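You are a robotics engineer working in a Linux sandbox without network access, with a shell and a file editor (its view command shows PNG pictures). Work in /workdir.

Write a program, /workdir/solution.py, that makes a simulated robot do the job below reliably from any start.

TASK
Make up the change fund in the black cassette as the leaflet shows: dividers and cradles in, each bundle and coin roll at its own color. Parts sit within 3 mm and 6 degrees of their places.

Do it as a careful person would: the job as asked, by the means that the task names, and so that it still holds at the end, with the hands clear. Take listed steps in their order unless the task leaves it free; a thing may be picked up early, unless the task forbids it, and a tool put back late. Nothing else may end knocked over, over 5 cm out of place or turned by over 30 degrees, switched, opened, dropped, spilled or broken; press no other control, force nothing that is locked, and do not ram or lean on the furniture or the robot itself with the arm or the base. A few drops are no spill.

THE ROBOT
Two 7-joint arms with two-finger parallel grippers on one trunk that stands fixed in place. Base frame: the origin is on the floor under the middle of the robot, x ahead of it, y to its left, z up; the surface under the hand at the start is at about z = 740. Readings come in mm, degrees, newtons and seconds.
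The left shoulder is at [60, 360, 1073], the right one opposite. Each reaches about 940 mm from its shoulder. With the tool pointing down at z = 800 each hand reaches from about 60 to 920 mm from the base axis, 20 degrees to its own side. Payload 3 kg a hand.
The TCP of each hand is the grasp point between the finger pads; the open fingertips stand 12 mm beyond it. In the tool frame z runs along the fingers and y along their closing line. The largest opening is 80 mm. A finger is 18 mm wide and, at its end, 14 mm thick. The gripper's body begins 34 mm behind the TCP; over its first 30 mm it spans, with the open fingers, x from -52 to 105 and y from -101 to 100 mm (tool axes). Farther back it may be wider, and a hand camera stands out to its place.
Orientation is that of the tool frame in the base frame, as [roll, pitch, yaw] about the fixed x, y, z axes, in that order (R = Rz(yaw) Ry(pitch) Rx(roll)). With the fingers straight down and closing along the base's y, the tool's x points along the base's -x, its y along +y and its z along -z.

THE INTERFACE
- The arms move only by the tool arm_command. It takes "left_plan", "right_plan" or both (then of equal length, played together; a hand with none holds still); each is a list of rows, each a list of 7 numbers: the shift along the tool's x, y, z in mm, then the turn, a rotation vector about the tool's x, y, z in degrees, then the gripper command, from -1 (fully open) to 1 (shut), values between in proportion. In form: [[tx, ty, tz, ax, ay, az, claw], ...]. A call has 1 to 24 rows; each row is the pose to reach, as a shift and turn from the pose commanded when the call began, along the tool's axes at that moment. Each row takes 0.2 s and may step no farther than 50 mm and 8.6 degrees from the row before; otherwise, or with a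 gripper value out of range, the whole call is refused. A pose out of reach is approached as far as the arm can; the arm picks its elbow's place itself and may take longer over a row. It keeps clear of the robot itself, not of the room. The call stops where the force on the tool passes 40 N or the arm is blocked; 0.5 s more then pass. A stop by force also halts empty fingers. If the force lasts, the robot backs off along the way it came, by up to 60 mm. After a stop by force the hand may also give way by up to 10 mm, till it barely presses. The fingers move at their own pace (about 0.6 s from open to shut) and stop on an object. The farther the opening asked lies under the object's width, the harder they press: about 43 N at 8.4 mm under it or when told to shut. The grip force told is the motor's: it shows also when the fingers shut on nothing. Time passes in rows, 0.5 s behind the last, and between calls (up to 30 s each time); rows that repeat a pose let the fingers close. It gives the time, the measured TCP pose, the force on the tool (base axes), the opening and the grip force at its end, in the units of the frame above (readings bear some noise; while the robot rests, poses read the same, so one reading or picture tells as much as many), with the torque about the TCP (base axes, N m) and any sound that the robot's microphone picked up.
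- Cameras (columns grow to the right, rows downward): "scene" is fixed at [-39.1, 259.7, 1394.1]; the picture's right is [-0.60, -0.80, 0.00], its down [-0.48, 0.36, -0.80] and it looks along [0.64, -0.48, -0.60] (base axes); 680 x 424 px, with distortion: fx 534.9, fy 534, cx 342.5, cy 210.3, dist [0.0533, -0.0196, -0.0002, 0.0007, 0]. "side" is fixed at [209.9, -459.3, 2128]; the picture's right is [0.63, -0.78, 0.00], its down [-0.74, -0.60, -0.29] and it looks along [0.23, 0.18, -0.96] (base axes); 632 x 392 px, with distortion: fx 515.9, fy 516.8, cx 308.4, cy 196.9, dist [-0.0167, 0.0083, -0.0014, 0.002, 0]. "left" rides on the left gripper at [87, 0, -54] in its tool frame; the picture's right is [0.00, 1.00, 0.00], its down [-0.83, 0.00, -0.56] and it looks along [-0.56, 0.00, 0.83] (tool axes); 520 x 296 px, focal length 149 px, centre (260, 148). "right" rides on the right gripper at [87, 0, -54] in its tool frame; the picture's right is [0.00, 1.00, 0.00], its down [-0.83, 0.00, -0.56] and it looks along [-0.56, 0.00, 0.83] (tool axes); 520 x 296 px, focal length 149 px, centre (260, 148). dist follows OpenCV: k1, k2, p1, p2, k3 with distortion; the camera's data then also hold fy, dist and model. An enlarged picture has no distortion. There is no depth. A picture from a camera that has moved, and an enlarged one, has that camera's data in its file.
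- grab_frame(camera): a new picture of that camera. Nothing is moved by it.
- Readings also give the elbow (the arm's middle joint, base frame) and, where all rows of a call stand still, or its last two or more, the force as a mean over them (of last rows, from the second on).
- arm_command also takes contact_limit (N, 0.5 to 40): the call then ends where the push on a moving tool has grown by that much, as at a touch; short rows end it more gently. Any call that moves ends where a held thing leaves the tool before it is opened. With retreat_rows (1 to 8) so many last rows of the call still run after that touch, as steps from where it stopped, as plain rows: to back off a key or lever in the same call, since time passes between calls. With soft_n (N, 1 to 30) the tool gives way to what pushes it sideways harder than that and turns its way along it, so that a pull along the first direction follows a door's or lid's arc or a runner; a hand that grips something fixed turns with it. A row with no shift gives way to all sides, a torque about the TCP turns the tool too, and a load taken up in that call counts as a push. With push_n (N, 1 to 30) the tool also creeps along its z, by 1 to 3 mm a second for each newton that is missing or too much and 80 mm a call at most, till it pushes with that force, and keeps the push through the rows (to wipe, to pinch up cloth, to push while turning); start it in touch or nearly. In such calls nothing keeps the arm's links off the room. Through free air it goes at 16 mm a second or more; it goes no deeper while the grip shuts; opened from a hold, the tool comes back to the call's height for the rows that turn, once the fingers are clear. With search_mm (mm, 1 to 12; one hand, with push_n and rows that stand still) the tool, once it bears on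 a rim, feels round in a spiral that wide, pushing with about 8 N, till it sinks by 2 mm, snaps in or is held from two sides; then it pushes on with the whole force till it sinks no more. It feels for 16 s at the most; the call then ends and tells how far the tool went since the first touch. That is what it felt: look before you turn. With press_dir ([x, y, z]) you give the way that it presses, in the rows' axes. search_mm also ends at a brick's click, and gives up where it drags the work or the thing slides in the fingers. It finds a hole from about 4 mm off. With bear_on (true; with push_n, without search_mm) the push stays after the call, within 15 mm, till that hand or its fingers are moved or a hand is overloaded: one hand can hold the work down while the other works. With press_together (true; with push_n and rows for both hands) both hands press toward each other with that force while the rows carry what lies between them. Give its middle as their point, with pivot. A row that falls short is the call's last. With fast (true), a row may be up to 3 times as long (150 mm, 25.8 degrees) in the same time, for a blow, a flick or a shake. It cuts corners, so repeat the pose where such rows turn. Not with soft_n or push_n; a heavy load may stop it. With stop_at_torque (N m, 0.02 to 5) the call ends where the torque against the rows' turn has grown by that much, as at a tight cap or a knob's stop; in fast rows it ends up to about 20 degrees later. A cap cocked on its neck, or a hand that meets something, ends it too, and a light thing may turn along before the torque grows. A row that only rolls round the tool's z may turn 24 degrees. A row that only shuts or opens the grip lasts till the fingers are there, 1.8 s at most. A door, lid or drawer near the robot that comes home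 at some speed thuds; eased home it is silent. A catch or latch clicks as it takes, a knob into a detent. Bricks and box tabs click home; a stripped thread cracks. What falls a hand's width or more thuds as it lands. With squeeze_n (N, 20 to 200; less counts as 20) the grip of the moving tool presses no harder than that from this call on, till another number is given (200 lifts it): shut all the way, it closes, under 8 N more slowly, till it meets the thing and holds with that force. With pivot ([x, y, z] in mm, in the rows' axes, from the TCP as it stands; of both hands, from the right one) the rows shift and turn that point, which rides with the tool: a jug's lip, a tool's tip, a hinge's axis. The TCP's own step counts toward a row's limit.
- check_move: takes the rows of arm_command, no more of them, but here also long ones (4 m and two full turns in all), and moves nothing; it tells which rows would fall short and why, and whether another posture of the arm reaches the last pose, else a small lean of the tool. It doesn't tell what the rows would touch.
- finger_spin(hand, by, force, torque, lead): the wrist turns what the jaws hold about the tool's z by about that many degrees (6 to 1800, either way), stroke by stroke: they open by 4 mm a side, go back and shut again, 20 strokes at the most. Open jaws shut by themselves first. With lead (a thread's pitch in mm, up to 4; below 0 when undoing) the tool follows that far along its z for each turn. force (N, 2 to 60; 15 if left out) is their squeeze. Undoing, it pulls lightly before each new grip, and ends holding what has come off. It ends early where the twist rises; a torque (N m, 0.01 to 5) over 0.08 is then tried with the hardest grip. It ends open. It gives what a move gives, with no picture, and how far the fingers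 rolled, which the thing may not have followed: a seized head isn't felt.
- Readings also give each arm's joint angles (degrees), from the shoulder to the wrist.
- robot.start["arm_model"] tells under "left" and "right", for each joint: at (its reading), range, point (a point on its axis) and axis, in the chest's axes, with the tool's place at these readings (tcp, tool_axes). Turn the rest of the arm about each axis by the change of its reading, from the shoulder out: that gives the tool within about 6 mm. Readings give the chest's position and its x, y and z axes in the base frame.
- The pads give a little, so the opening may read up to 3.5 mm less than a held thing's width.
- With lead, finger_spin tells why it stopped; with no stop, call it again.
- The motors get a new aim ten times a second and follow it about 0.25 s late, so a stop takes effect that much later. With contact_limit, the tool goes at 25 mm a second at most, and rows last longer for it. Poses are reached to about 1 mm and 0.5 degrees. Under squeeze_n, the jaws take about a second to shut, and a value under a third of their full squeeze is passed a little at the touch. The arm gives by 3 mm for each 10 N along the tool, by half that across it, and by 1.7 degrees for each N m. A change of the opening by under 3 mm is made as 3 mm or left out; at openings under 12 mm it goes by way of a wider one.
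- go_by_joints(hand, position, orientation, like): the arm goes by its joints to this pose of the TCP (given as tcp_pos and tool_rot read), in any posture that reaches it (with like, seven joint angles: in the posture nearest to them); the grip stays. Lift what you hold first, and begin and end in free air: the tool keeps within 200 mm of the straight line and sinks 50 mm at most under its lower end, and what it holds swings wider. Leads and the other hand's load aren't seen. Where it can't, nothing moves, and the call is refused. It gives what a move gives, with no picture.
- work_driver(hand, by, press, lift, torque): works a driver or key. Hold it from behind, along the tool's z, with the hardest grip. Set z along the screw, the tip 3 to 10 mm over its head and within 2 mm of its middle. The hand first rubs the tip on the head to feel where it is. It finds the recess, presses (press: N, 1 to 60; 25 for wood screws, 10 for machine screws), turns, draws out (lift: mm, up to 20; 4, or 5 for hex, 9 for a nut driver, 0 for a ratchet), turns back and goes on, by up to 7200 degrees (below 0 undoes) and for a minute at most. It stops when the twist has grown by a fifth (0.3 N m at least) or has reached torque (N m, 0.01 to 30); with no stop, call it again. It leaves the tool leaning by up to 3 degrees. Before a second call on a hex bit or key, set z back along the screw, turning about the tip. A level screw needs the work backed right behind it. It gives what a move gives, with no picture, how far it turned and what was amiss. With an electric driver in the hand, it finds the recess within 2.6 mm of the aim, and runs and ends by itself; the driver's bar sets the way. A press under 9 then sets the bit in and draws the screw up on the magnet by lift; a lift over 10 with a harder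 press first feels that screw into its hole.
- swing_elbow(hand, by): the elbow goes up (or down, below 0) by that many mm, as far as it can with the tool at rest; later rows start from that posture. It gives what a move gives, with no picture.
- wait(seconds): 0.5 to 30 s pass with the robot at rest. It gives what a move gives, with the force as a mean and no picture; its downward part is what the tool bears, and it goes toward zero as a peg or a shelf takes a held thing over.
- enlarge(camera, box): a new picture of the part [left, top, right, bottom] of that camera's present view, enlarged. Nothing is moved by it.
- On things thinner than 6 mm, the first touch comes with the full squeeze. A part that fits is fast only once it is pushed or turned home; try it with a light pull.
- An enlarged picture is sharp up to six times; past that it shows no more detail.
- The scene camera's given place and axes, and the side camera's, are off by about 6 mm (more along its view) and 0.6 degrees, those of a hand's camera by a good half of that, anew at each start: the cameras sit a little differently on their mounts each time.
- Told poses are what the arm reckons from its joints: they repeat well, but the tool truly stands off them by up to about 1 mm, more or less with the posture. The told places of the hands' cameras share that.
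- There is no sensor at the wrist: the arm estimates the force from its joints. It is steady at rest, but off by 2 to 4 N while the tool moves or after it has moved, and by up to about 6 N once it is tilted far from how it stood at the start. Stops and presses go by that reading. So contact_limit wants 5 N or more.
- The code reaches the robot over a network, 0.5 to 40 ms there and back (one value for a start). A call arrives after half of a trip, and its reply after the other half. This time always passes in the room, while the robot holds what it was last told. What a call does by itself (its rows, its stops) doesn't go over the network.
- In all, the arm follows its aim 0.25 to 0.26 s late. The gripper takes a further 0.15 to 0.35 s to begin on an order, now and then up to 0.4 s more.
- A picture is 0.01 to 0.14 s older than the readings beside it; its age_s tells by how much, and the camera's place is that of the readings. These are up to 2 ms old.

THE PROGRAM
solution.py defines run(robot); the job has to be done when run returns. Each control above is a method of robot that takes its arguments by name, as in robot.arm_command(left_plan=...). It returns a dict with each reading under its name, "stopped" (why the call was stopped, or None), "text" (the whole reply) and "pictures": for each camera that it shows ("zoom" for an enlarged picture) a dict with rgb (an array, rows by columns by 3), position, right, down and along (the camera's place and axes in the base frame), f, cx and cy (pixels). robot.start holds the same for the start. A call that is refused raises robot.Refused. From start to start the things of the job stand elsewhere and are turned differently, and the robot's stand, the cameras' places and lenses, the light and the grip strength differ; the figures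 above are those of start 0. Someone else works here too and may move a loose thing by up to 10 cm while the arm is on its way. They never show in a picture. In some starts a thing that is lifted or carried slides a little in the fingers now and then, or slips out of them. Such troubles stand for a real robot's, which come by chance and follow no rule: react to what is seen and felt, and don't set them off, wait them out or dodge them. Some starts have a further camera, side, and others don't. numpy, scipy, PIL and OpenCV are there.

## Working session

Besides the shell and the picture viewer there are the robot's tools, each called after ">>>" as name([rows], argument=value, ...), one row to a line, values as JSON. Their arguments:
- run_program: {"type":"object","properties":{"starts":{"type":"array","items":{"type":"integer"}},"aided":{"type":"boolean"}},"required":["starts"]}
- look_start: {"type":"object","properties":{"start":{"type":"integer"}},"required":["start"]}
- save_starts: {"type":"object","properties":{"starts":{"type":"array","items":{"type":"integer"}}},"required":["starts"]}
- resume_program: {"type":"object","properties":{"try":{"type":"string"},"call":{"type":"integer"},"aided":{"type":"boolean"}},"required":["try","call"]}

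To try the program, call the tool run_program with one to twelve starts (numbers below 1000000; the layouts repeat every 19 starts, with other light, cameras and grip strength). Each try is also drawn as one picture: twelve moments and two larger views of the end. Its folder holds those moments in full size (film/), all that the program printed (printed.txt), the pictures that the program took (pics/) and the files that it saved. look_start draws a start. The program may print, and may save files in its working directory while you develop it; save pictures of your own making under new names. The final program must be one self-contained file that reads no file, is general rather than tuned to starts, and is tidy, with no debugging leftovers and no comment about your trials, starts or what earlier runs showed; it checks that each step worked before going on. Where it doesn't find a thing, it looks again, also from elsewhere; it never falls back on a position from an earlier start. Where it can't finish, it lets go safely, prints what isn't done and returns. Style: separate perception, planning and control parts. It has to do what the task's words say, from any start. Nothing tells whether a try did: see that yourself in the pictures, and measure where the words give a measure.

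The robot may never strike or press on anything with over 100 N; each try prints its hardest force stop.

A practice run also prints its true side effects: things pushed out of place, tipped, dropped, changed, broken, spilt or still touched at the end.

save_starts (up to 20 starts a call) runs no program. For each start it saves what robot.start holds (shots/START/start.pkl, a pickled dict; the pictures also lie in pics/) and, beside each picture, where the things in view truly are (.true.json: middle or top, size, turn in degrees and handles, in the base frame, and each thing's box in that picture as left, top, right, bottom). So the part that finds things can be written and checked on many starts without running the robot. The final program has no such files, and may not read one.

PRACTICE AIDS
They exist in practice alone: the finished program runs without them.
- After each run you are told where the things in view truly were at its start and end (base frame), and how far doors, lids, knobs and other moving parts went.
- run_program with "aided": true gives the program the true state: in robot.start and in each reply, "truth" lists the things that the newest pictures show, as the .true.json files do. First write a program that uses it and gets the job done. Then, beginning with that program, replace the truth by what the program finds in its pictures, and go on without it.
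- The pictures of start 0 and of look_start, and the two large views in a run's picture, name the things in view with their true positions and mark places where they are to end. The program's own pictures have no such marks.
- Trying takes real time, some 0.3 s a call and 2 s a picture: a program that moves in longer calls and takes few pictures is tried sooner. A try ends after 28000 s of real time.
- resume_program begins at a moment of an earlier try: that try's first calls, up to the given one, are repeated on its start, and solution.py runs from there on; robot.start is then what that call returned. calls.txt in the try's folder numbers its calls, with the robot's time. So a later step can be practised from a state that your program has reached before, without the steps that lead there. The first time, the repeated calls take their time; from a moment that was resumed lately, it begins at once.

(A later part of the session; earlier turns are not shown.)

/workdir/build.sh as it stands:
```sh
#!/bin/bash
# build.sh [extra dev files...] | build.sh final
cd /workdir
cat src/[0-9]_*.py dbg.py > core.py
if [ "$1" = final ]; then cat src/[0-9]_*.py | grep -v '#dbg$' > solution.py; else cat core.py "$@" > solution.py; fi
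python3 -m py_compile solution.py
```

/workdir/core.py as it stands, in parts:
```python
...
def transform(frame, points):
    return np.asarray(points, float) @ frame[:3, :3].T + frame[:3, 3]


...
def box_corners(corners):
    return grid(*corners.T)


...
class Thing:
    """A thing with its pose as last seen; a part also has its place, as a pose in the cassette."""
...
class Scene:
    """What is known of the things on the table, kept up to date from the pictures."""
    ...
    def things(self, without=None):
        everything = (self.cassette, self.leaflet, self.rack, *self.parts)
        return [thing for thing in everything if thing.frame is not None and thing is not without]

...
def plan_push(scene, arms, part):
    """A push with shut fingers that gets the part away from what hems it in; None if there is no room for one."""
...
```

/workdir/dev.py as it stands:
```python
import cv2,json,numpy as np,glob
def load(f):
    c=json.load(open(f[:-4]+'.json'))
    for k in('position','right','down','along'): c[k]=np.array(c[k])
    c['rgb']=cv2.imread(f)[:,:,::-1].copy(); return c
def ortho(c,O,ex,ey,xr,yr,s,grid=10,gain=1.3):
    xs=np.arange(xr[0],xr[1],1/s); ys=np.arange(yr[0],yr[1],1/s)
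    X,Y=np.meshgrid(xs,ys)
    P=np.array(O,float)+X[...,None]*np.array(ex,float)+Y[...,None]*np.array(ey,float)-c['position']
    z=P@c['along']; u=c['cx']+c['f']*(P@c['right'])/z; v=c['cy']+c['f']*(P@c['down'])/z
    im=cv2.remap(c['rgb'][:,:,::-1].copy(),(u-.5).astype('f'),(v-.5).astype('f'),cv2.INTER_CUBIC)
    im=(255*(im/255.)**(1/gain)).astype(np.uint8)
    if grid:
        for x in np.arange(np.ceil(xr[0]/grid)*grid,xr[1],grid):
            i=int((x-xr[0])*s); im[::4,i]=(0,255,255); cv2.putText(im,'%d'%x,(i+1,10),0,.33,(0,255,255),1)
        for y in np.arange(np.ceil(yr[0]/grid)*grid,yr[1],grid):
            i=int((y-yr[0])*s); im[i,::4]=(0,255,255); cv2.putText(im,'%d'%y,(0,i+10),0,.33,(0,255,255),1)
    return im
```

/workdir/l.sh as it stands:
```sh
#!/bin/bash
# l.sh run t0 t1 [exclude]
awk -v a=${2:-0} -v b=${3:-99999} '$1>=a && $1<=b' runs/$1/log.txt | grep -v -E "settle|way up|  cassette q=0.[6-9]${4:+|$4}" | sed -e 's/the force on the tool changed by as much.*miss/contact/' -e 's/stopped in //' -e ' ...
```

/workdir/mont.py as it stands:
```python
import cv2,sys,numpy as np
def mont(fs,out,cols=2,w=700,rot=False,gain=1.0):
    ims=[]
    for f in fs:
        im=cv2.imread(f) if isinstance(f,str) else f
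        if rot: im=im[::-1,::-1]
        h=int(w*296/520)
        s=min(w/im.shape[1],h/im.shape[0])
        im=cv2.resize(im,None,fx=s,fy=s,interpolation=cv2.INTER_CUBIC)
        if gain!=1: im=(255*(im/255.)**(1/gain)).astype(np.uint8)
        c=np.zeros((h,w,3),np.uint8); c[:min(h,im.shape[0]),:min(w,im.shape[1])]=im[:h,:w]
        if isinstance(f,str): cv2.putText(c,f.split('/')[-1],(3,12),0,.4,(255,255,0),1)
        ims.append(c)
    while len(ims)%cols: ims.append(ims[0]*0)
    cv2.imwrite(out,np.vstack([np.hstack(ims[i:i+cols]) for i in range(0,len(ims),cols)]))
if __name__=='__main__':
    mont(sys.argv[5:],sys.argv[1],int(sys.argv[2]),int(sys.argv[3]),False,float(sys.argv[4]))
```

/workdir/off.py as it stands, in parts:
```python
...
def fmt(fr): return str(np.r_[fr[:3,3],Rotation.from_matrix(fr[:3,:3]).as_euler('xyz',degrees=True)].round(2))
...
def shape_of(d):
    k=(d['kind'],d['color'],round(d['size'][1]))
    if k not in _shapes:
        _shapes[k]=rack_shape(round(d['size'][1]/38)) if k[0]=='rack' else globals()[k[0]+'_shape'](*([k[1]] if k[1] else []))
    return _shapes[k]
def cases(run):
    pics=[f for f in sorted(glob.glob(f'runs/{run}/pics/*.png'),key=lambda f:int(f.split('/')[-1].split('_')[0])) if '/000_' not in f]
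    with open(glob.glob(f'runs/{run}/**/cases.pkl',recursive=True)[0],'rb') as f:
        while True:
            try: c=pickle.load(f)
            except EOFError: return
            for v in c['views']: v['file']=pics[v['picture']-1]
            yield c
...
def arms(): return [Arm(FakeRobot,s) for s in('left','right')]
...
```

```bash
cd /workdir && python3 odd.py 022_start4195 | cut -c1-150; cat runs/022_start4195/printed.txt; ls runs/022_start4195
```

```text
##### runs/022_start4195
62.1 == divider
   81.7 stop: stopped in row 5 (right hand): the held thing left the tool; the commanded pose is now the measured one miss [0.54 0.41 0.16 -0.08 0.02 
   81.7 DROP divider [742.67 9.73 858.92]
   82.8 SETBACK it slipped out of the fingers
   100.4 way up [534, 814, 814, 812, 814, 819, 814]
   100.4 explored divider q=0.83 c=0.86 [740.9 8. 764.6 0.3 0. 18. ] ERR [-1.1 0. -2.4] yaw -0 tilt 0
   128.8 way up [1025, 646, 648, 648, 646, 646, 644]
   128.8 examined divider [741. 7.9 764.5 0.3 0.1 18. ] ERR [-1. -0.1 -2.5] yaw -0 tilt 0
   152.6 in hand 0.93 [0.4 0.3 -3.6 0.5 -0.6 -0. ] ERR [0.2 1.6 1.3] yaw 0 tilt 1
163.9 == divider
   163.9 pick right [0. 0. 26.01] [0.12 0. -0.99] cost 3.1 opening 16.0
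   178.1 DROP test divider [774.57 -125.23 854.76]
   178.8 SETBACK test drop
   190.3 way up [412, 697, 698, 697, 693, 29, 695]
   190.3 way up [412, 697, 698, 697, 693, 29, 693]
   190.3 explored divider q=0.79 c=0.86 [759.8 -78.9 763.1 0.1 -0.1 -175.4] ERR [-0.2 1.1 1.1] yaw -0 tilt 0
   218.4 way up [1201, 756, 756, 756, 756, 408, 758]
   218.4 examined divider [759.6 -78.8 762.9 -0. -0.3 -175.5] ERR [-0.4 1.2 0.9] yaw -0 tilt 0
   218.4 SETBACK there is no room to take it
218.4 == divider
   237.8 DROP test divider [763.67 -128.46 860.13]
   238.6 SETBACK test drop
   250.1 way up [521, 373, 372, 169, 375, 104, 248]
   250.1 explored divider q=0.87 c=0.98 [748.7 -39.7 747.3 -89.2 -0. 12.9] ERR [-0.3 1.3 1.3] yaw -0 tilt 90
   279.8 way up [1077, 708, 661, 395, 659, 209, 344]
   279.8 examined divider [747.8 -41.7 744. -90.6 0. 13.2] ERR [-1.2 -0.7 -2. ] yaw 0 tilt 90
   279.8 SETBACK there is no room to take it
279.8 == divider
   303.4 way up [491, 632, 635, 630, 633, 625, 633]
   303.4 way up [490, 632, 635, 630, 635, 628, 633]
   303.4 explored divider q=0.71 c=0.91 [760.2 -80. 763. -0.1 0.2 5.4] ERR [0.2 1. 1. ] yaw 0 tilt 0
   332.2 way up [1076, 667, 665, 669, 663, 344, 661]
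   332.2 examined divider [759.9 -79.8 762.6 0.3 0.1 5.3] ERR [-0.1 1.2 0.6] yaw 0 tilt 0
   332.2 SETBACK there is no room to take it
332.2 == divider
   353.9 way up [486, 438, 487, 437, 469, -77, -5]
   353.9 way up [484, 434, 487, 460, 469, -74, -9]
   353.9 explored divider q=0.79 c=0.94 [748.8 -40.5 747.6 91.1 -0.1 -167. ] ERR [-0.2 0.5 1.6] yaw -0 tilt 90
   384.1 way up [980, 591, 588, 286, 278, 192, 425]
   384.1 examined divider [748.7 -40.3 747.2 89.9 -0.1 -166.9] ERR [-0.3 0.7 1.2] yaw 0 tilt 90
   384.1 push [642.51 -64.93 755.86] [679.52 -56.34 755.86]
   432.2 way up [613, 754, 756, 553, 751, 276, 308]
   432.2 explored divider q=0.89 c=0.88 [778.1 -34.6 744. -90.7 0.1 13.4] ERR [-1.9 -0.6 -2. ] yaw 0 tilt 90
   456.9 way up [1023, 573, 620, 340, 568, 90, 377]
   456.9 examined divider [778.4 -34.4 743.8 -90.5 0. 13.3] ERR [-1.6 -0.4 -2.2] yaw 0 tilt 90
   456.9 SETBACK there is no room to take it
456.9 == orange cradle
   485.5 sunk [0.2 0.09 6.1 0.06 -0.18 0.17]
498.4 == green cradle
   511.8 DROP test green cradle [737.46 -517.64 813.56]
   512.6 SETBACK test drop
   525.3 track red cradle q=0.38 c=0.50 [0.4 0.1 -0. 1.2 -0.3 0. ] ERR [0.1 1.7 0.2] yaw 89 tilt 0
   525.3 way up [596, -10, 293, 295, 295, 296, 295]
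   525.3 explored green cradle q=0.82 c=1.00 [716.7 -576.8 779.6 0.9 0.2 18.7] ERR [-0.3 1.2 0.6] yaw 90 tilt 0
   525.3 way up [257, 205, 316, 314, 315, 313, 315]
   525.3 way up [318, 265, 259, 259, 261, 257, 257]
   525.3 explored red cradle q=0.78 c=1.00 [750.2 -565.3 753.2 1. -0.2 -0.6] ERR [0.2 1.7 0.2] yaw 89 tilt 0
   552.7 way up [735, 130, 346, 350, 339, 350, 344]
   552.7 examined green cradle [716.8 -577.3 779.5 0.2 0.1 18.8] ERR [-0.2 0.7 0.5] yaw 90 tilt 0
601.0 == red cradle
   614.3 DROP test red cradle [730.81 -310.48 815.58]
   615.0 SETBACK test drop
   626.7 way up [665, 354, 355, 355, 355, 355, 355]
   626.7 explored red cradle q=0.86 c=1.00 [737.8 -416. 752.9 0.8 0. -19.3] ERR [-0.2 1. -0.1] yaw 90 tilt 0
   646.2 way up [788, 420, 451, 447, 451, 447, 449]
   646.2 examined red cradle [737.9 -416. 753.3 0.3 0.2 -19.3] ERR [-0.1 1. 0.3] yaw 90 tilt 0
671.6 == orange roll
   676.4 track orange roll q=0.92 c=1.00 [2.1 -0.9 -0.5 0.4 -0.2 1.8] ERR [3.2 1.2 -0.2] yaw -90 tilt 90
   695.9 track orange roll q=0.99 c=0.93 [-2.3 1.8 0. -0.1 1.1 -0.2] ERR [-1.1 2.9 1.5] yaw 90 tilt 90
695.9 == green roll
   695.9 pick right [0. 0. 9.81] [0.12 0. -0.99] cost 3.1 opening 34.4
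   700.1 pick right [-4. 0. 9.81] [0.12 0. -0.99] cost 3.6 opening 34.4
   713.8 in hand 0.9 [-2.7 0.1 2.3 0. -3.4 0.2] ERR [4.6 0.7 -0.8] yaw 90 tilt 93
   717.6 sunk [0.73 -0.35 6.37 0.24 0.06 -0.19]
   721.6 in hand 0.98 [1.6 0.1 -2. -0. 6.8 0.1] ERR [1.5 0.7 0.4] yaw 89 tilt 83
731.3 == blue roll
   731.3 pick right [-4. 0. 5.97] [0.47 0. -0.88] cost 3.3 opening 37.7
   750.2 in hand 0.17 [0.2 0.4 0. -0.1 -0.5 -0.5] ERR [0.4 1.4 0.9] yaw -89 tilt 90
759.5 == red roll
   795.6 FINAL green roll [2.23 0.99]
795.6 == divider
   816.4 way up [487, 624, 626, 624, 624, 620, 624]
   816.4 way up [344, 362, 347, 366, 355]
   816.4 explored divider q=0.70 c=0.88 [759.7 -79.9 762.4 0.2 -0.2 -174.6] ERR [-0.3 1.1 0.4] yaw 0 tilt 0
   846.1 way up [1118, 669, 659, 670, 640, 625, 604]
   846.1 examined divider [759.9 -79.9 762.9 -0.1 -0.1 -174.6] ERR [-0.1 1.1 0.9] yaw 0 tilt 0
   846.1 SETBACK there is no room to take it
846.1 == divider
   872.2 way up [605, 711, 711, 394, 715, 293, 258]
   872.2 explored divider q=0.87 c=0.86 [778.3 -34.6 743.6 -90.6 0. 13.4] ERR [-1.7 -0.6 -2.4] yaw 0 tilt 90
   897.0 way up [1050, 543, 526, 308, 536, 131, 424]
   897.0 examined divider [778.3 -34.6 743.7 -90.6 -0.2 13.4] ERR [-1.7 -0.6 -2.3] yaw 0 tilt 90
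   897.0 SETBACK there is no room to take it
897.0 == divider
   921.7 way up [490, 655, 655, 655, 655, 647, 655]
   921.7 way up [490, 655, 655, 655, 655, 649, 655]
   921.7 explored divider q=0.73 c=0.91 [760. -80.1 763.3 -0.1 0.2 5.4] ERR [-0. 0.9 1.3] yaw 0 tilt 0
   952.1 way up [1085, 674, 672, 671, 645, 410, 588]
   952.1 examined divider [759.9 -80. 763.1 0.2 0.2 5.4] ERR [-0.1 1. 1.1] yaw 0 tilt 0
   952.1 pick left [-64. 0. 27.99] [0.57 0. -0.82] cost 13.9 opening 28.0
   973.1 SETBACK the fingers missed it
   993.4 way up [494, 646, 647, 646, 647, 647, 646]
   993.4 way up [492, 646, 647, 646, 647, 646, 646]
   993.4 explored divider q=0.73 c=0.91 [760.2 -80.2 763.3 -0.2 0.1 5.4] ERR [0.2 0.8 1.3] yaw 0 tilt 0
   1022.4 way up [1120, 696, 700, 696, 697, 584, 671]
   1022.4 examined divider [760.1 -80.1 763.4 0.1 0.2 5.4] ERR [0.1 0.9 1.4] yaw 0 tilt 0
   1022.4 pick left [-64. 0. 27.99] [0.57 0. -0.82] cost 13.9 opening 28.0
   1036.6 track divider q=0.87 c=1.00 [-3.9 -1.9 -1.8 -0. -0.3 0.1] ERR [-3.9 -1. -0.4] yaw 0 tilt 0
   1043.3 SETBACK the fingers missed it
   1061.1 way up [483, 594, 595, 591, 593, 595, 593]
   1061.1 explored divider q=0.70 c=0.91 [760.3 -80.3 763.2 -0.1 0.1 5.3] ERR [0.3 0.7 1.2] yaw 0 tilt 0
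   1090.4 way up [1088, 686, 684, 688, 683, 315, 675]
   1090.4 examined divider [760.2 -80.2 763.6 0.2 0.2 5.4] ERR [0.2 0.8 1.6] yaw 0 tilt 0
   1090.4 pick left [-64. 0. 27.99] [0.57 0. -0.82] cost 13.9 opening 28.0
   1106.0 track divider q=0.88 c=1.00 [-3.8 -1.5 -2.4 0.1 -0.3 0. ] ERR [-3.7 -0.6 -0.8] yaw 0 tilt 0
   1112.1 SETBACK the fingers missed it
   1129.9 way up [502, 644, 644, 646, 644, 640, 642]
   1129.9 way up [334, 368, 396, 377, 401]
   1129.9 explored divider q=0.72 c=0.90 [760.3 -80.3 763.3 -0.1 0.1 5.3] ERR [0.3 0.7 1.3] yaw 0 tilt 0
   1158.8 way up [1137, 690, 689, 690, 691, 506, 693]
   1158.8 examined divider [760.3 -80.3 763.5 0.2 0.1 5.3] ERR [0.3 0.7 1.5] yaw 0 tilt 0
   1158.8 pick left [-64. 0. 27.99] [0.57 0. -0.82] cost 13.9 opening 28.0
   1179.5 track divider q=0.80 c=1.00 [-4.8 -1.3 -2.2 -0.2 -0.3 0.1] ERR [-4.5 -0.6 -0.7] yaw 0 tilt 0
   1184.7 SETBACK the fingers missed it
   1202.5 way up [535, 666, 666, 668, 666, 663, 668]
   1202.5 way up [535, 666, 670, 668, 666, 663, 670]
   1202.5 explored divider q=0.75 c=0.91 [759.9 -80. 763.2 -0.1 0.1 5.4] ERR [-0.1 1. 1.2] yaw 0 tilt 0
   1232.8 way up [1111, 670, 667, 670, 661, 644, 529]
   1232.8 examined divider [759.9 -80.2 763.2 0.1 0.1 5.4] ERR [-0.1 0.8 1.2] yaw 0 tilt 0
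   1232.8 pick left [-64. 0. 27.99] [0.57 0. -0.82] cost 13.9 opening 28.0
   1255.6 SETBACK the fingers missed it
   1273.5 way up [484, 607, 605, 607, 607, 605, 607]
   1273.5 way up [484, 609, 605, 607, 605, 605, 607]
   1273.5 explored divider q=0.71 c=0.91 [760.1 -80.3 763.3 0.2 -0.1 -174.7] ERR [0.1 0.7 1.3] yaw 0 tilt 0
   1302.3 way up [1116, 683, 684, 682, 682, 682, 640]
   1302.3 examined divider [760.1 -80. 763.3 -0.1 -0.1 -174.6] ERR [0.1 1. 1.3] yaw 0 tilt 0
   1302.3 SETBACK there is no room to take it
1302.3 == divider
   1329.5 way up [625, 747, 747, 448, 750, 228, 324]
   1329.5 explored divider q=0.90 c=0.86 [778.6 -34.4 743.7 90.7 0. -166.6] ERR [-1.4 -0.4 -2.3] yaw 0 tilt 90
   1355.2 way up [981, 443, 367, 358, 375, 72, 387]
   1355.2 examined divider [778.3 -34.5 743.7 91. -0.1 -166.7] ERR [-1.7 -0.5 -2.3] yaw 0 tilt 90
   1355.2 SETBACK there is no room to take it
The divider: it slipped out of the fingers.
The divider: test drop.
The divider: there is no room to take it.
The divider: test drop.
The divider: there is no room to take it.
The divider: there is no room to take it.
The divider: there is no room to take it.
The green cradle: test drop.
The red cradle: test drop.
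The divider: there is no room to take it.
The divider: there is no room to take it.
The divider: the fingers missed it.
The divider: the fingers missed it.
The divider: the fingers missed it.
The divider: the fingers missed it.
The divider: the fingers missed it.
The divider: there is no room to take it.
The divider: there is no room to take it.
Not done: divider, divider, blue bundle, red bundle, yellow bundle, purple bundle.
calls.txt
cases.pkl
film
film.png
log.txt
pics
printed.txt
solution.py
```

```bash
cd /workdir && ls runs/022_start4195/film runs/022_start4189/film; cat off.py; python3 - <<'E'
from PIL import Image
for r in ('4189','4195'):
    im=Image.open(f'runs/022_start{r}/film.png'); print(im.size)
E
```

```text
runs/022_start4189/film:
00_0s.png
01_38s.png
02_65s.png
03_99s.png
04_153s.png
05_207s.png
06_292s.png
07_363s.png
08_506s.png
09_709s.png
10_789s.png
11_899s.png

runs/022_start4195/film:
00_0s.png
01_38s.png
02_80s.png
03_128s.png
04_181s.png
05_277s.png
06_478s.png
07_670s.png
08_883s.png
09_1042s.png
10_1219s.png
11_1369s.png
from core import *
import dev, json, time, glob, os, pickle
from mont import mont
np.set_printoptions(precision=2,suppress=True,linewidth=200)
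MOUNT=pose_from_axes([86.5,0,-53.5],np.array([[0,1,0],[-.829,0,-.5592],[-.5592,0,.829]]).T)
def view(f,cam,op=80):
    c=dev.load(f); v=View(c,cam,np.eye(4),op); v.tool=v.told@inverse(MOUNT)
    if cam.table_color is None: cam.table_color=measure_table_color(v)
    return v
def overlay(v,items,s=2,things=()):
    im=(255*(np.clip(v.rgb[:,:,::-1],0,255)/255.)**.75); im[~v.open_area]*=.7
    im=cv2.resize(im.astype(np.uint8),None,fx=s,fy=s,interpolation=cv2.INTER_CUBIC)
    for sh,fr in items:
        eye=transform(inverse(fr),v.eye); ok=sh.edges.facing(eye)
        if sh.kind!='roll': ok&=~blocked(sh.edges.points,eye,sh.boxes,-.6)
        P=transform(fr,sh.edges.points[ok]); P=P[~hidden_by(things,P,v.eye)]
        for u,w in (v.pixels(v.placed(P))+.5)*s:
            if 1<u<im.shape[1]-1 and 1<w<im.shape[0]-1: im[int(w-.5):int(w-.5)+2,int(u-.5):int(u-.5)+2]=(0,255,255) if sh.color not in('yellow','orange') else (255,255,0)
    return im
def fmt(fr): return str(np.r_[fr[:3,3],Rotation.from_matrix(fr[:3,:3]).as_euler('xyz',degrees=True)].round(2))
log.recording=False
_shapes={}
def shape_of(d):
    k=(d['kind'],d['color'],round(d['size'][1]))
    if k not in _shapes:
        _shapes[k]=rack_shape(round(d['size'][1]/38)) if k[0]=='rack' else globals()[k[0]+'_shape'](*([k[1]] if k[1] else []))
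    return _shapes[k]
def cases(run):
    pics=[f for f in sorted(glob.glob(f'runs/{run}/pics/*.png'),key=lambda f:int(f.split('/')[-1].split('_')[0])) if '/000_' not in f]
    with open(glob.glob(f'runs/{run}/**/cases.pkl',recursive=True)[0],'rb') as f:
        while True:
            try: c=pickle.load(f)
            except EOFError: return
            for v in c['views']: v['file']=pics[v['picture']-1]
            yield c
def revive(c):
    V=[]
    for d in c['views']:
        v=View(dev.load(d['file']),Camera(d['table'],d['mount_error']),d['tool'],d['opening']); v.file=d['file']
        assert np.abs(v.told-d['told']).max()<.2,d['file']
        V.append(v)
    sc=Scene(); mk=lambda d:Thing(shape_of(d),d['frame'],d['place'],d['seated'])
    sc.cassette,sc.leaflet,sc.rack=map(mk,c['fixed']); sc.parts=[mk(d) for d in c['parts']]
    return V,sc,(None if c['part'] is None else sc.parts[c['part']])
class FakeRobot:
    start=pickle.load(open('shots/0/start.pkl','rb'))
def arms(): return [Arm(FakeRobot,s) for s in('left','right')]
def hits(v,shape,frame,things=(),s=4,crop=True):
    m=match_edges(v,shape,frame,.6,things); mis,_,_,sc=edge_residuals(m,frame)
    ok=set(m.found[np.abs(mis)<np.maximum(.4*sc,.7)]); im=overlay(v,[],s); im0=im.copy()
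    P=(v.pixels(v.placed(transform(frame,shape.edges.points[m.visible])))+.5)*s
    for i,(u,w) in zip(m.visible,P): cv2.circle(im,(int(u),int(w)),1,(0,255,0) if i in ok else (0,0,255),-1)
    if crop and len(P):
        a=np.maximum(P.min(0)-30,0).astype(int); b=(P.max(0)+30).astype(int); im=im[a[1]:b[1],a[0]:b[0]]; im0=im0[a[1]:b[1],a[0]:b[0]]
    return im0,im
(1280, 1000)
(1280, 1000)
```

View /workdir/runs/022_start4195/film.png

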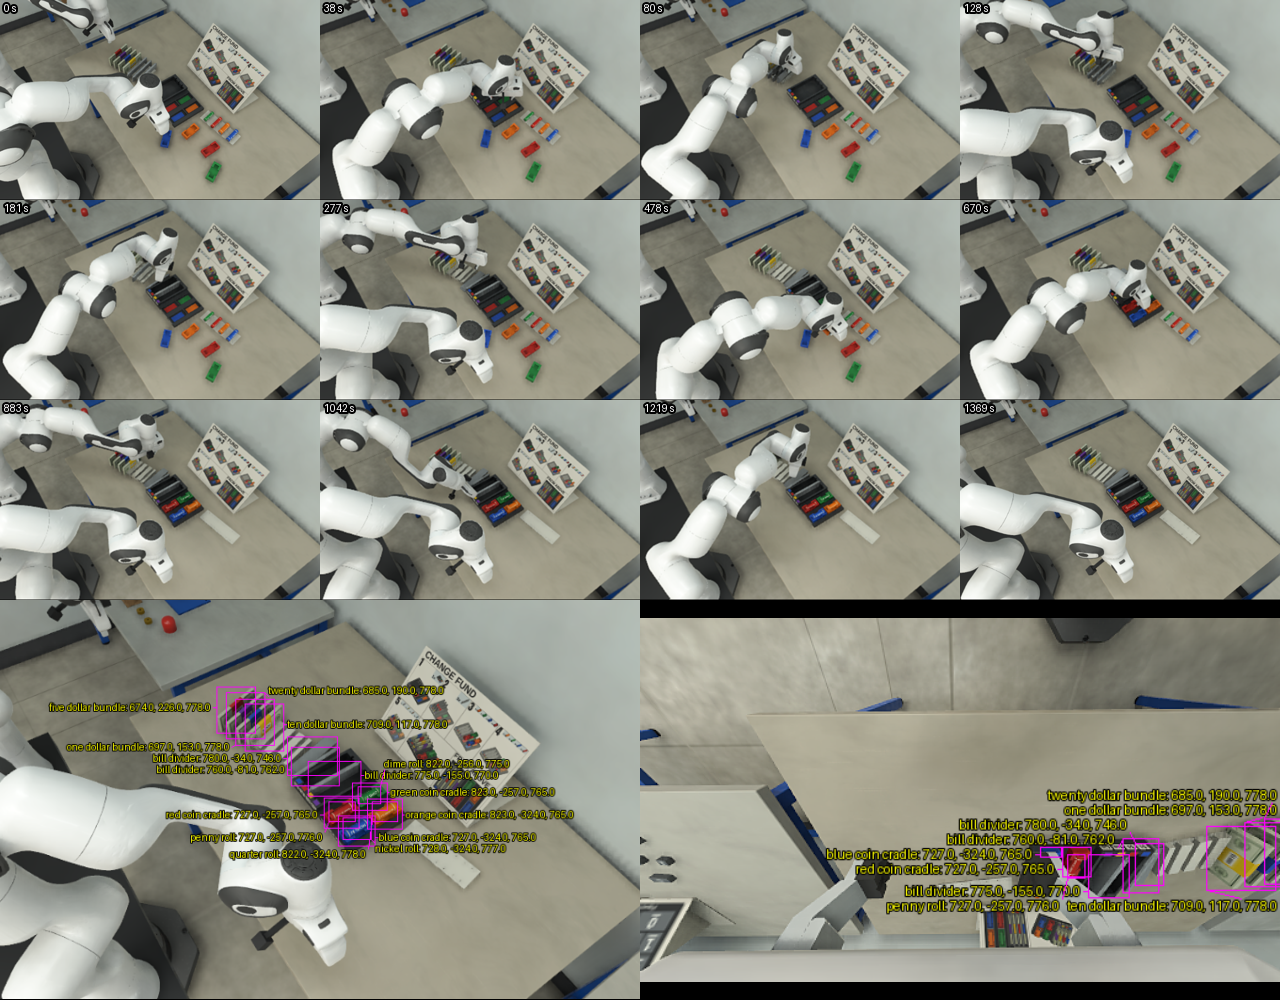

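```bash
cd /workdir && grep -n "cassette q" runs/022_start4189/log.txt | awk '{print $2,$3,$4,$5,$8,$9,$10,$11,$12,$13,$14,$15}' | cut -c1-90 | sed -n '10,60p' | head -50; python3 - <<'E'
from PIL import Image
import glob
fs=['runs/022_start4189/film/08_506s.png','runs/022_start4189/film/09_709s.png','runs/022_start4189/film/11_899s.png','runs/022_start4195/film/11_1369s.png']
ims=[Image.open(f).convert('RGB') for f in fs]; print(ims[0].size)
W,H=ims[0].size
out=Image.new('RGB',(2*W,2*H))
for i,im in enumerate(ims): out.paste(im.crop((W//4,H//8,W*3//4,H*5//8)).resize((W,H),Image.LANCZOS),(i%2*W,i//2*H))
out.save('v/a.png')
E
```

```text
75.2 cassette q=0.93 s=0.93 [ 0.6 0.8 0.6 0.2 -0.1 -0.3] 
87.1 cassette q=0.98 s=0.98 [ 0.5 0.5 0.6 0.2 -0. -0.3] 
118.8 cassette q=0.91 s=0.91 [ 0.3 -0.1 0. -0. -0.1 -0. ]
225.7 cassette q=0.56 s=0.56 [ 0.2 -0.1 -1.1 0.3 -0.2 -0.4] 
232.1 cassette q=0.51 s=0.51 [-0. -0. -1.1 0.3 -0.2 -0.4]  
232.1 locate cassette q=0.83 e=485 [ 622.3 -172. 739.6 0.4 0.1 -0.9]
243.7 cassette q=0.88 s=0.88 [ 0.6 0.3 -0.9 0.2 0.1 0.1] 
258.4 cassette q=0.93 s=0.93 [ 1. 0.6 -0.3 0.2 0.1 0.2] 
268.7 cassette q=0.96 s=0.96 [ 0.8 0.8 -0.3 0.3 0.1 0.2] 
287.3 cassette q=0.88 s=0.88 [ 0.1 0. -1. 0.1 0.1 0.5] 
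296.2 cassette q=0.91 s=0.91 [ 0.1 -0.2 -0.9 0. 0.1 0.5] 
314.5 cassette q=0.89 s=0.89 [ 0.1 -0.2 -1. 0.1 0.1 0.5] 
323.0 cassette q=0.94 s=0.94 [ 0.4 -0.1 -1. 0.1 0.1 0.5] 
336.6 cassette q=0.85 s=0.85 [-0.1 -0.5 -0.8 0.1 -0. 0.4]  
345.0 cassette q=0.88 s=0.88 [ 0.1 -0.1 -1. 0.2 0. 0.5] 
360.7 cassette q=0.73 s=0.84 [ 0.1 -0. -0.9 0.1 0.1 0.5] 
369.4 cassette q=0.81 s=0.81 [ 0.3 -0. -1.3 0.1 0.1 0.5] 
385.9 cassette q=0.83 s=0.93 [-0.1 -0.2 -1.1 0.1 0. 0.5]  
394.6 cassette q=0.90 s=0.95 [-0.6 -0.4 -0.9 0.1 -0. 0.3]  
408.1 cassette q=0.79 s=0.90 [-0. 0.1 -1.2 0. 0.1 0.4]  
416.6 cassette q=0.73 s=0.83 [ 0. 0.1 -1.1 0.1 0.1 0.4] 
431.9 cassette q=0.84 s=0.91 [ 1. 0.4 -0.8 0.1 -0.1 0.5] 
440.9 cassette q=0.84 s=0.91 [ 0.5 0.2 -0.7 0.1 0. 0.5] 
455.4 cassette q=0.89 s=0.89 [ 0.8 0.3 -0.9 0. 0. 0.5] 
463.9 cassette q=0.85 s=0.85 [ 0.5 0.2 -1.1 0.1 0. 0.5] 
528.3 cassette q=0.94 s=0.94 [ 0.4 0.7 -0.7 0.1 0.1 0.2] 
539.9 cassette q=0.95 s=0.95 [ 0.5 0.5 -0.5 0.1 0.1 0.2] 
572.2 cassette q=0.86 s=0.86 [ 0.5 -0.1 -1.5 0. 0.1 0.5] 
720.7 cassette q=0.93 s=0.93 [ 0.7 0.8 -0.4 0.1 0. 0.2] 
733.9 cassette q=0.89 s=0.89 [ 0.5 0.8 -0.3 0.1 0. 0.2] 
749.6 cassette q=0.88 s=0.88 [ 0.5 1.3 -0.7 0.2 0. 0.2] 
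760.6 cassette q=0.82 s=0.82 [ 0.7 0.7 -0.2 0.2 0.1 0.2] 
813.9 cassette q=0.86 s=0.86 [ 0.2 0.4 -1.6 0.1 0.1 0.5] 
(640, 400)
```

View /workdir/v/a.png

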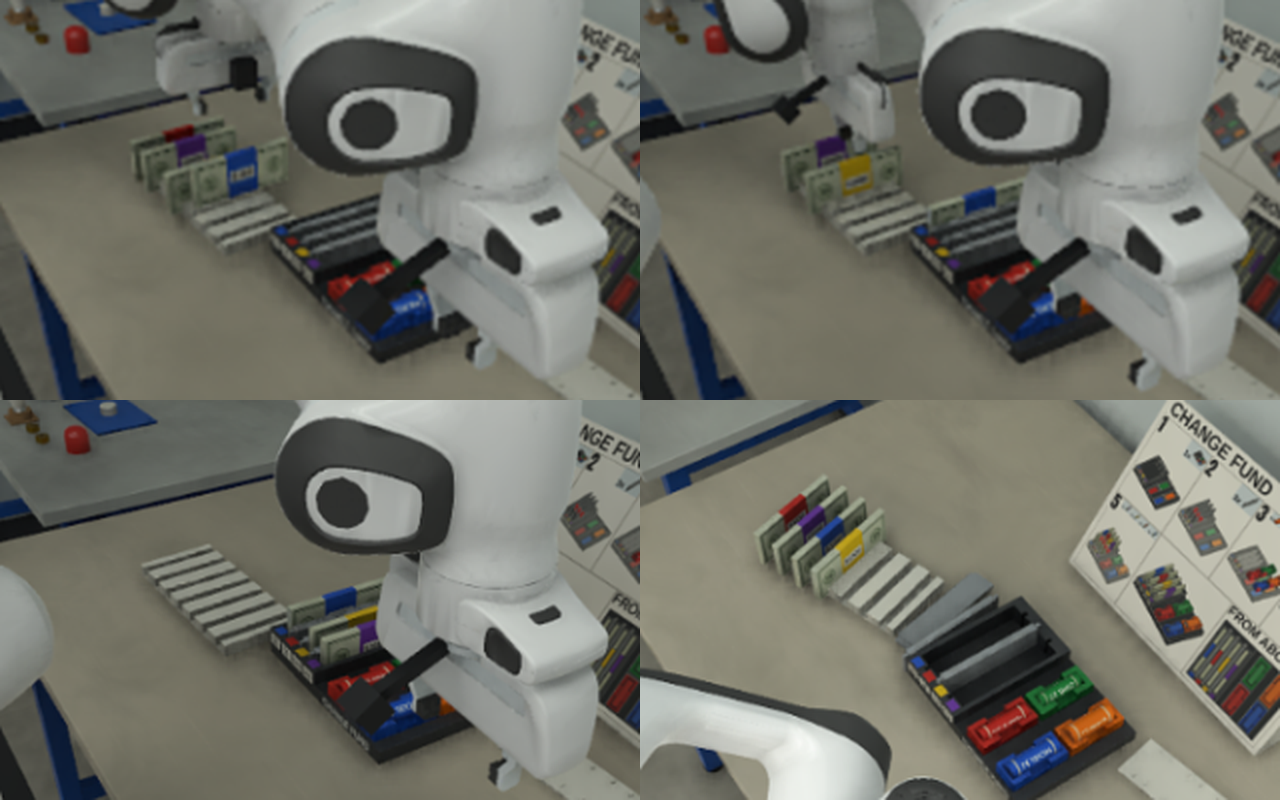

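```bash
cd /workdir && ./l.sh 022_start4189 140 235; grep calibrated runs/022_start4189/log.txt; sed -n 1,3p runs/022_start4189/calls.txt | cut -c1-200
```

```text
 140.5 posture left [33. 27. 4. 106. -2. 55. 1.]
 144.5 posture left [41. 26. -4. 108. 12. 50. 57.]
 146.2 track divider q=0.91 c=1.00 e=1209 [0.8 1. 0.6 0.2 -0.1 -0.4] ERR [-0.1 1.6 -0.2] yaw 0 tilt 26
 146.2 examined divider [563.9 -15.4 761.8 -25.5 0.1 3.1] ERR [-0.1 1.6 -0.2] yaw 0 tilt 26
 146.2 pick left [0. 0. 12.11] [0. 0. -1.] cost 6.0 opening 70.39
 146.2 posture left [41. 26. -4. 108. 12. 50. 57.]
 153.8 track divider q=0.89 c=1.00 e=329 [-0.1 -0.5 1.3 -0. 0.3 0.1] ERR [-0.2 1.1 1.1] yaw 0 tilt 26
 162.7 astray [1.45 -6.81 -1.86 0.87 -0.51 0.72] F [2.6 -14.9 -2.9]
 162.7 opening 0.0 21.0 [2.6 -14.9 -2.9]
 165.0 opening 70.39 70.2 [-0.6 -1.4 -1.5]
 165.9 astray [-1.55 6.96 2.4 -1.06 0.52 -0.87] F [0.1 1.1 -1.3]
 165.9 SETBACK the fingers missed it
 165.9 posture left [42. 36. -4. 104. -1. 43. 43.]
 172.0 posture left [25. 27. 12. 108. -17. 50. -54.]
 175.9 posture left [31. 27. 6. 106. -3. 55. 2.]
 179.9 track divider q=0.87 c=1.00 e=817 [1.8 -3. 0.9 -0. 0.3 -1.6] ERR [-0.7 1.3 0.3] yaw -0 tilt 0
 179.9 explored divider q=0.78 c=1.00 e=763 [564.5 -30. 762.1 -0.2 -0. 179.4] ERR [-0.5 1. 0.1] yaw -1 tilt 0
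 179.9 posture left [37. 26. -1. 108. 10. 50. 58.]
 196.1 posture left [26. 28. 13. 105. -17. 52. -54.]
 197.8 posture left [26. 28. 13. 105. -17. 52. -54.]
 201.9 posture left [32. 28. 6. 104. -3. 56. 2.]
 203.7 posture left [32. 28. 6. 104. -3. 56. 2.]
 207.6 posture left [38. 28. -1. 105. 10. 51. 59.]
 209.4 track divider q=0.91 c=1.00 e=1191 [0.2 -0. 0.1 0.1 0.1 -0. ] ERR [-0.3 1. 0.1] yaw -1 tilt 0
 209.4 examined divider [564.7 -30. 762.1 -0.2 -0.1 179.3] ERR [-0.3 1. 0.1] yaw -1 tilt 0
 209.4 pick left [64. -0. 21.] [-0. 0. -1.] cost 8.0 opening 28.0
 209.4 posture left [38. 28. -1. 105. 10. 51. 59.]
 215.9 track divider q=0.92 c=1.00 e=314 [-0.1 -0.2 0.3 0.3 -0.1 -0. ] ERR [-0.4 0.8 0.5] yaw -1 tilt 0
 220.5 opening 0.0 11.4 [1.3 0.6 -0.6]
 225.7 cassette q=0.56 c=1.00 e=141 [0.2 -0.1 -1.1 0.3 -0.2 -0.4]
 226.9 in hand 0.97 [0.6 -0.2 -0.1 0. 0.5 -0.3] ERR [-1.6 0.3 0.3] yaw -0 tilt 0
 229.4 stop: row 4 (left hand): contact [-0.7 0.11 -39.09 0. 0. -0.12] F [1. 0.3 -0.4] op 11.4
 229.4 sunk [0.29 -0.16 36.1 -0. 0. 0.12]
 232.1 cassette q=0.51 c=1.00 e=82 [-0. -0. -1.1 0.3 -0.2 -0.4]
 232.1 locate cassette q=0.83 c=1.00 e=485 [622.3 -172. 739.6 0.4 0.1 -0.9]
 234.0 in hand 0.97 [0.1 -0.1 -0.4 -0.2 0.4 0. ] ERR [-1.2 0.7 0.6] yaw -0 tilt 0
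  22.1 calibrated [ 624.58 -178.25  739.55    0.29    0.09   -0.1 ] [-2.94  4.34  0.65 -0.    0.18 -0.28]
  46.5 calibrated [ 623.87 -179.24  738.71    0.07    0.16    0.19] [ 2.18 -0.71 -4.79  0.    0.05 -0.03]
1 2.4 s arm_command
2 4.1 s arm_command
3 5.1 s wait
```

```bash
cd /workdir && ./build.sh && cat > t7.py <<'E'
from off import *
import sys
def states(run, tag='examine'):
    for c in cases(run):
        if c['tag']==tag: yield c
def scene_of(c):
    sc=Scene(); mk=lambda d:Thing(shape_of(d),d['frame'],d['place'],d['seated'])
    sc.cassette,sc.leaflet,sc.rack=map(mk,c['fixed']); sc.parts=[mk(d) for d in c['parts']]
    return sc,sc.parts[c['part']]
def draw(sc,extra=(),s=2,win=None):
    c=sc.cassette.position; x0,y0=c[0]+300,c[1]+420
    im=np.full((int(560*s),int(620*s),3),255,np.uint8)
    P=lambda p:np.column_stack([(y0-p[:,1])*s,(x0-p[:,0])*s]).astype(np.int32)
    for t in sc.things():
        for b in t.shape.boxes:
            cv2.polylines(im,[cv2.convexHull(P(transform(t.frame,box_corners(b))))],True,(0,0,0) if t.place is None else (200,80,0),1)
    for pts,col in extra:
        for u,v in P(pts): cv2.circle(im,(int(u),int(v)),1,col,-1)
    return im
if __name__=='__main__':
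    ims=[]
    for run,t in (('022_start4189',703.7),('022_start4195',218.4),('022_start4195',456.9),('022_start4189',146.2)):
        c=min(states(run),key=lambda c:abs(c['t']-t)); sc,p=scene_of(c)
        print(run,t,p,fmt(p.frame),'rack',fmt(sc.rack.frame),sc.rack.shape.size,'leaflet',fmt(sc.leaflet.frame))
        t0=time.time(); print(plan_push(sc,arms(),p),time.time()-t0)
        ims.append(draw(sc,s=1))
    cv2.imwrite('v/a.png',np.vstack([np.hstack(ims[:2]),np.hstack(ims[2:])]))
E
python3 t7.py
```

```text
022_start4189 703.7 red bundle [ 663.08    7.23  745.63   90.15   -0.18 -179.75] rack [516.5  122.93 740.     0.     0.     2.93] [120. 268.  20.] leaflet [ 812.1  -238.58  746.18   -0.04   31.32   -4.35]
None 0.9317326545715332
022_start4195 218.4 divider [ 759.77  -78.88  763.06    0.11   -0.06 -175.43] rack [706.7  116.59 740.     0.     0.    17.94] [120. 268.  20.] leaflet [ 997.21 -269.25  738.68   -0.29   33.8    -1.12]
None 1.5474777221679688
022_start4195 456.9 divider [778.15 -34.61 743.97 -90.7    0.05  13.37] rack [706.7  116.59 740.     0.     0.    17.94] [120. 268.  20.] leaflet [ 997.21 -269.25  738.68   -0.29   33.8    -1.12]
None 0.7164955139160156
022_start4189 146.2 divider [563.05 -16.36 761.18 -25.76   0.13   3.43] rack [516.5  122.93 740.     0.     0.     2.93] [120. 268.  20.] leaflet [ 812.1  -238.58  746.18   -0.04   31.32   -4.35]
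Push(arm=<core.Arm object at 0x7f2492e60f30>, start=array([[ -1.  ,  -0.06,   0.  , 460.19],
       [ -0.06,   1.  ,   0.  , -22.53],
       [ -0.  ,   0.  ,  -1.  , 779.07],
       [  0.  ,   0.  ,   0.  ,   1.  ]]), end=array([[ -1.  ,  -0.06,   0.  , 546.04],
       [ -0.06,   1.  ,   0.  , -17.38],
       [ -0.  ,   0.  ,  -1.  , 779.07],
       [  0.  ,   0.  ,   0.  ,   1.  ]])) 7.8850743770599365
```

View /workdir/v/a.png

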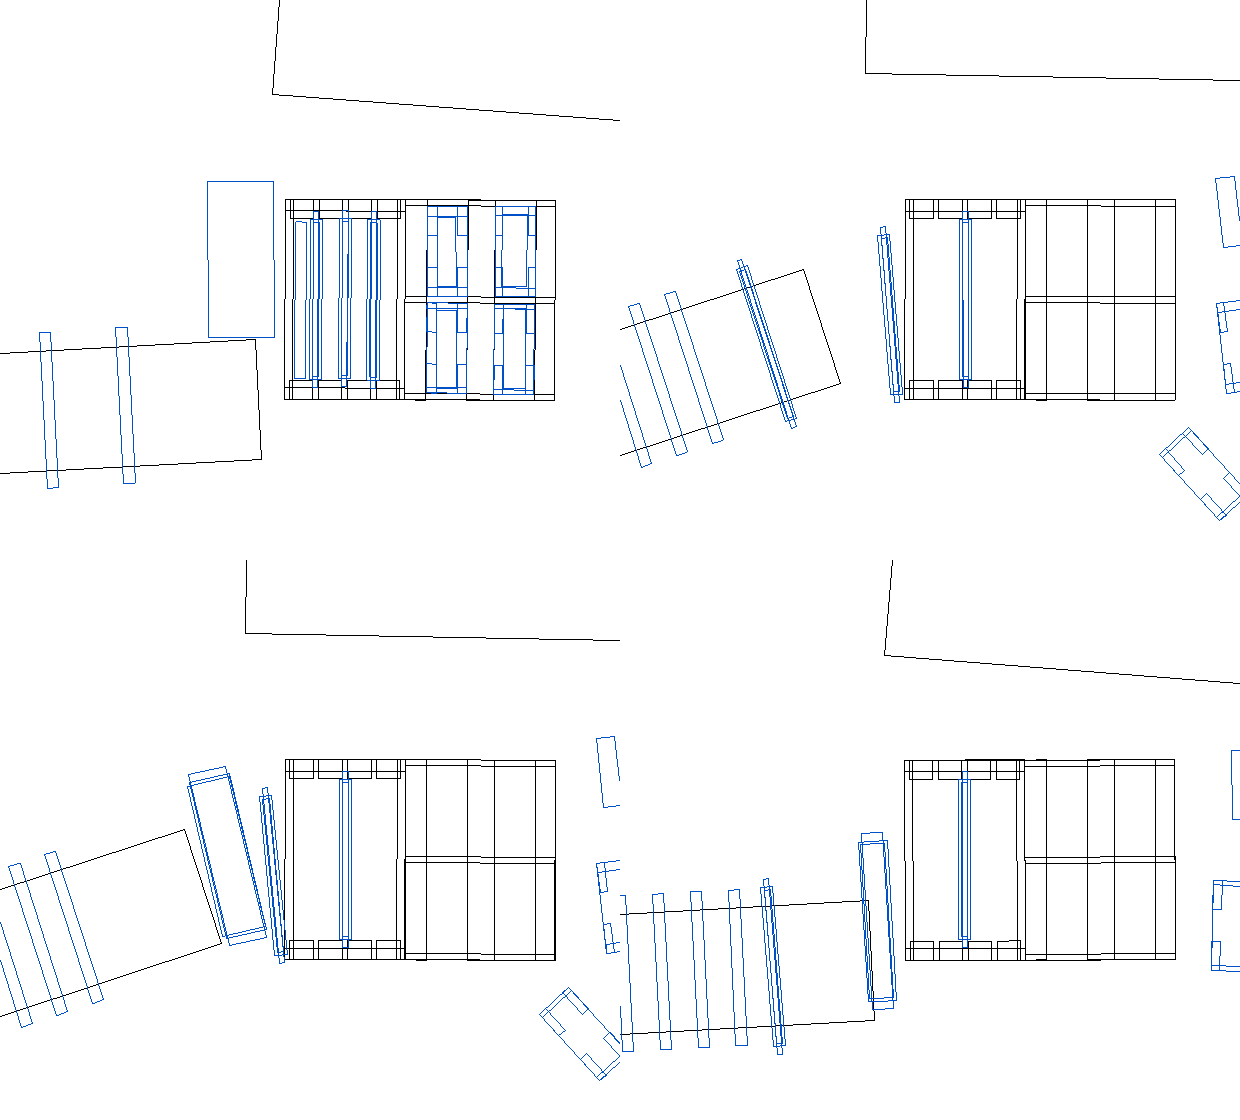

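```bash
cd /workdir && for f in x1.py x2.py x3.py; do echo "## $f"; cut -c1-220 $f | head -50; done; awk '$2>690 && $2<712' runs/022_start4189/calls.txt | head -30; awk '$2>450 && $2<460' runs/022_start4195/calls.txt
```

```text
## x1.py

def run(robot):
    np.set_printoptions(precision=2,suppress=True,linewidth=200)
    l,r=Arm(robot,'left'),Arm(robot,'right')
    print(offset(np.eye(4),l.mount),offset(np.eye(4),r.mount))
    r.move(hand_pose((450,-450,1020)))
    l.move(camera_station(l,(480,0,1080),0,-10)); v=l.look(); l.camera.table_color=measure_table_color(v)
    cs=cassette_shape(); f=find_cassette(v,cs); print(f.frame[:3,3],f.support); C=f.frame
    V=[]
    for eye,yaw,lean in (((-130,40,230),0,0),((-60,150,210),-55,0),((0,0,230),0,-28),((-100,-70,200),35,5)):
        print(l.move(camera_station(l,transform(C,eye),yaw,lean))); V.append(l.look(transform(C,cs.corners)))
    C=calibrate(V,cs,C); print(departure(C,np.eye(4)),offset(np.eye(4),l.camera.mount_error))
    # consistent approach
    rng=np.random.default_rng(1)
    for trial in range(6):
        l.move(C@hand_pose(rng.normal(size=3)*30+[0,100,200],rng.normal()*15))
        T=C@hand_pose((0,75,100)); l.move(T); print('arrive',departure(l.tool,T))
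        ex=pose((2,2,-3),(1.2,1.2,1.2)) if trial%2 else pose((-1,1,-3),(-.9,.9,-.9))
        base=l.aim
        for k in range(4):
            l.follow([base@ex,base@ex,between(base@ex,base,.6),base],squeeze_n=200); e=departure(l.tool,T); print('   ',e,end=''); l.rest(); print(departure(l.tool,T))
            base=nudged(base,-e)
    # finger profile against the left wall of the cassette, from inside the bill box
    l.set_opening(20)
    for h in (3,8,13,18,23,28):
        T=C@hand_pose((0,85,42-h+12)); l.move(raised(T,40)); l.move(T,20)
        s=l.move(T@pose((0,22,0)),1.0,contact_limit=5); l.rest()
        p=transform(inverse(C),l.tool[:3,3]); print('depth',42+12-p[2],'thickness',127-p[1]-l.opening/2,l.force,s)
        l.move(T)
    l.move(raised(T,150))
    f=fit_pose([l.look()],cs,C,ON_SUPPORT); print(departure(f.frame,C))
## x2.py


def run(robot):
    job=Job(robot); scene=job.scene; ev=[]
    first = job.find_cassette()
    for side in sorted(job.arms, key=lambda side: side != first):
        arm = job.call_up(side); job.calibrate(arm)
        job.survey(arm, [part for part in scene.parts if HANDLING[part.shape.kind].side == side], True)
    P=scene.parts
    for part in P[3:11]+P[:3]+P[11:]:
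        arm=job.call_up(HANDLING[part.shape.kind].side); log('==',part)
        try:
            g=job.pick(arm,part); p0=arm.tool[:3,3]
            job.put(arm,part,g); job.inspect(arm,part); part.seated=scene.is_in_place(part)
            ev.append(f'{part}: {np.array(scene.misplacement(part))}')
        except Setback as e:
            ev.append(f'{part}: {e} {arm.tool[:3,3]-p0 if isinstance(e,Dropped) else ""} t={log.time}')
            if arm.load is not None: break
            job.rise(arm); arm.look()
    print('\n'.join(ev))
## x3.py


def run(robot):
    job=Job(robot); L,R=job.arms['left'],job.arms['right']
    print(robot.start['arm_model']['left']['range'])
    r=robot.check_move(left_plan=[[0,0,50,0,0,0,-1],[-600,0,50,0,0,0,-1]]); print({k:v for k,v in r.items() if k!='pictures'})
    r=robot.check_move(left_plan=[[0,0,50,0,0,0,-1]]); print({k:v for k,v in r.items() if k!='pictures'})
    def go(arm,*h,**k):
        s=arm.move(*h,**k); r=robot.wait(seconds=.5)
        print('  ',arm.side,s and s[:160],departure(arm.tool,h[-1]).round(1),r[arm.side+'_joint angles'],r[arm.side+'_elbow'])
        return s
    job.park(R); job.park(L)
    C=np.array([480,0,930.])
    for roll,(yl,yr),near in ((45,(0,0),'left'),(45,(0,180),'left'),(45,(180,0),'right'),(45,(180,180),'right')):
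        print('case',roll,yl,yr,near)
        def H(arm,yaw,sep):
            return pose(C+X*sep/2*(-1 if arm.side==near else 1))@pose(turn=-X*roll*arm.sign)@hand_pose((0,0,12 if arm is L else 6),yaw)
        L.asked_opening=30; R.asked_opening=44
        go(L,hand_pose((480,220,1000),yl)); go(R,hand_pose((480,-220,1000),yr))
        go(R,H(R,yr,100))
        for sep in (100,84,72,62,54):
            g=H(L,yl,2*sep-100)
            if sep==100: go(L,g@pose(-Z*70))
            if go(L,g): break
            if sep==72: robot.grab_frame(camera='scene'); robot.grab_frame(camera='left')
        go(L,L.aim@pose(-Z*80),hand_pose((480,260,1000),yl)); go(R,hand_pose((480,-260,1000),yr))
490 694.6 s arm_command
491 695.6 s wait
492 695.7 s enlarge
493 698.6 s arm_command
494 699.6 s wait
495 699.6 s enlarge
496 702.7 s arm_command
497 703.7 s wait
498 703.7 s enlarge
499 709.4 s arm_command
500 710.4 s wait
501 710.4 s enlarge
502 711.2 s arm_command
255 450.1 s arm_command
256 451.1 s wait
257 451.1 s enlarge
258 454.1 s arm_command
259 455.1 s wait
260 455.1 s enlarge
261 455.9 s arm_command
262 456.9 s wait
263 456.9 s enlarge
```

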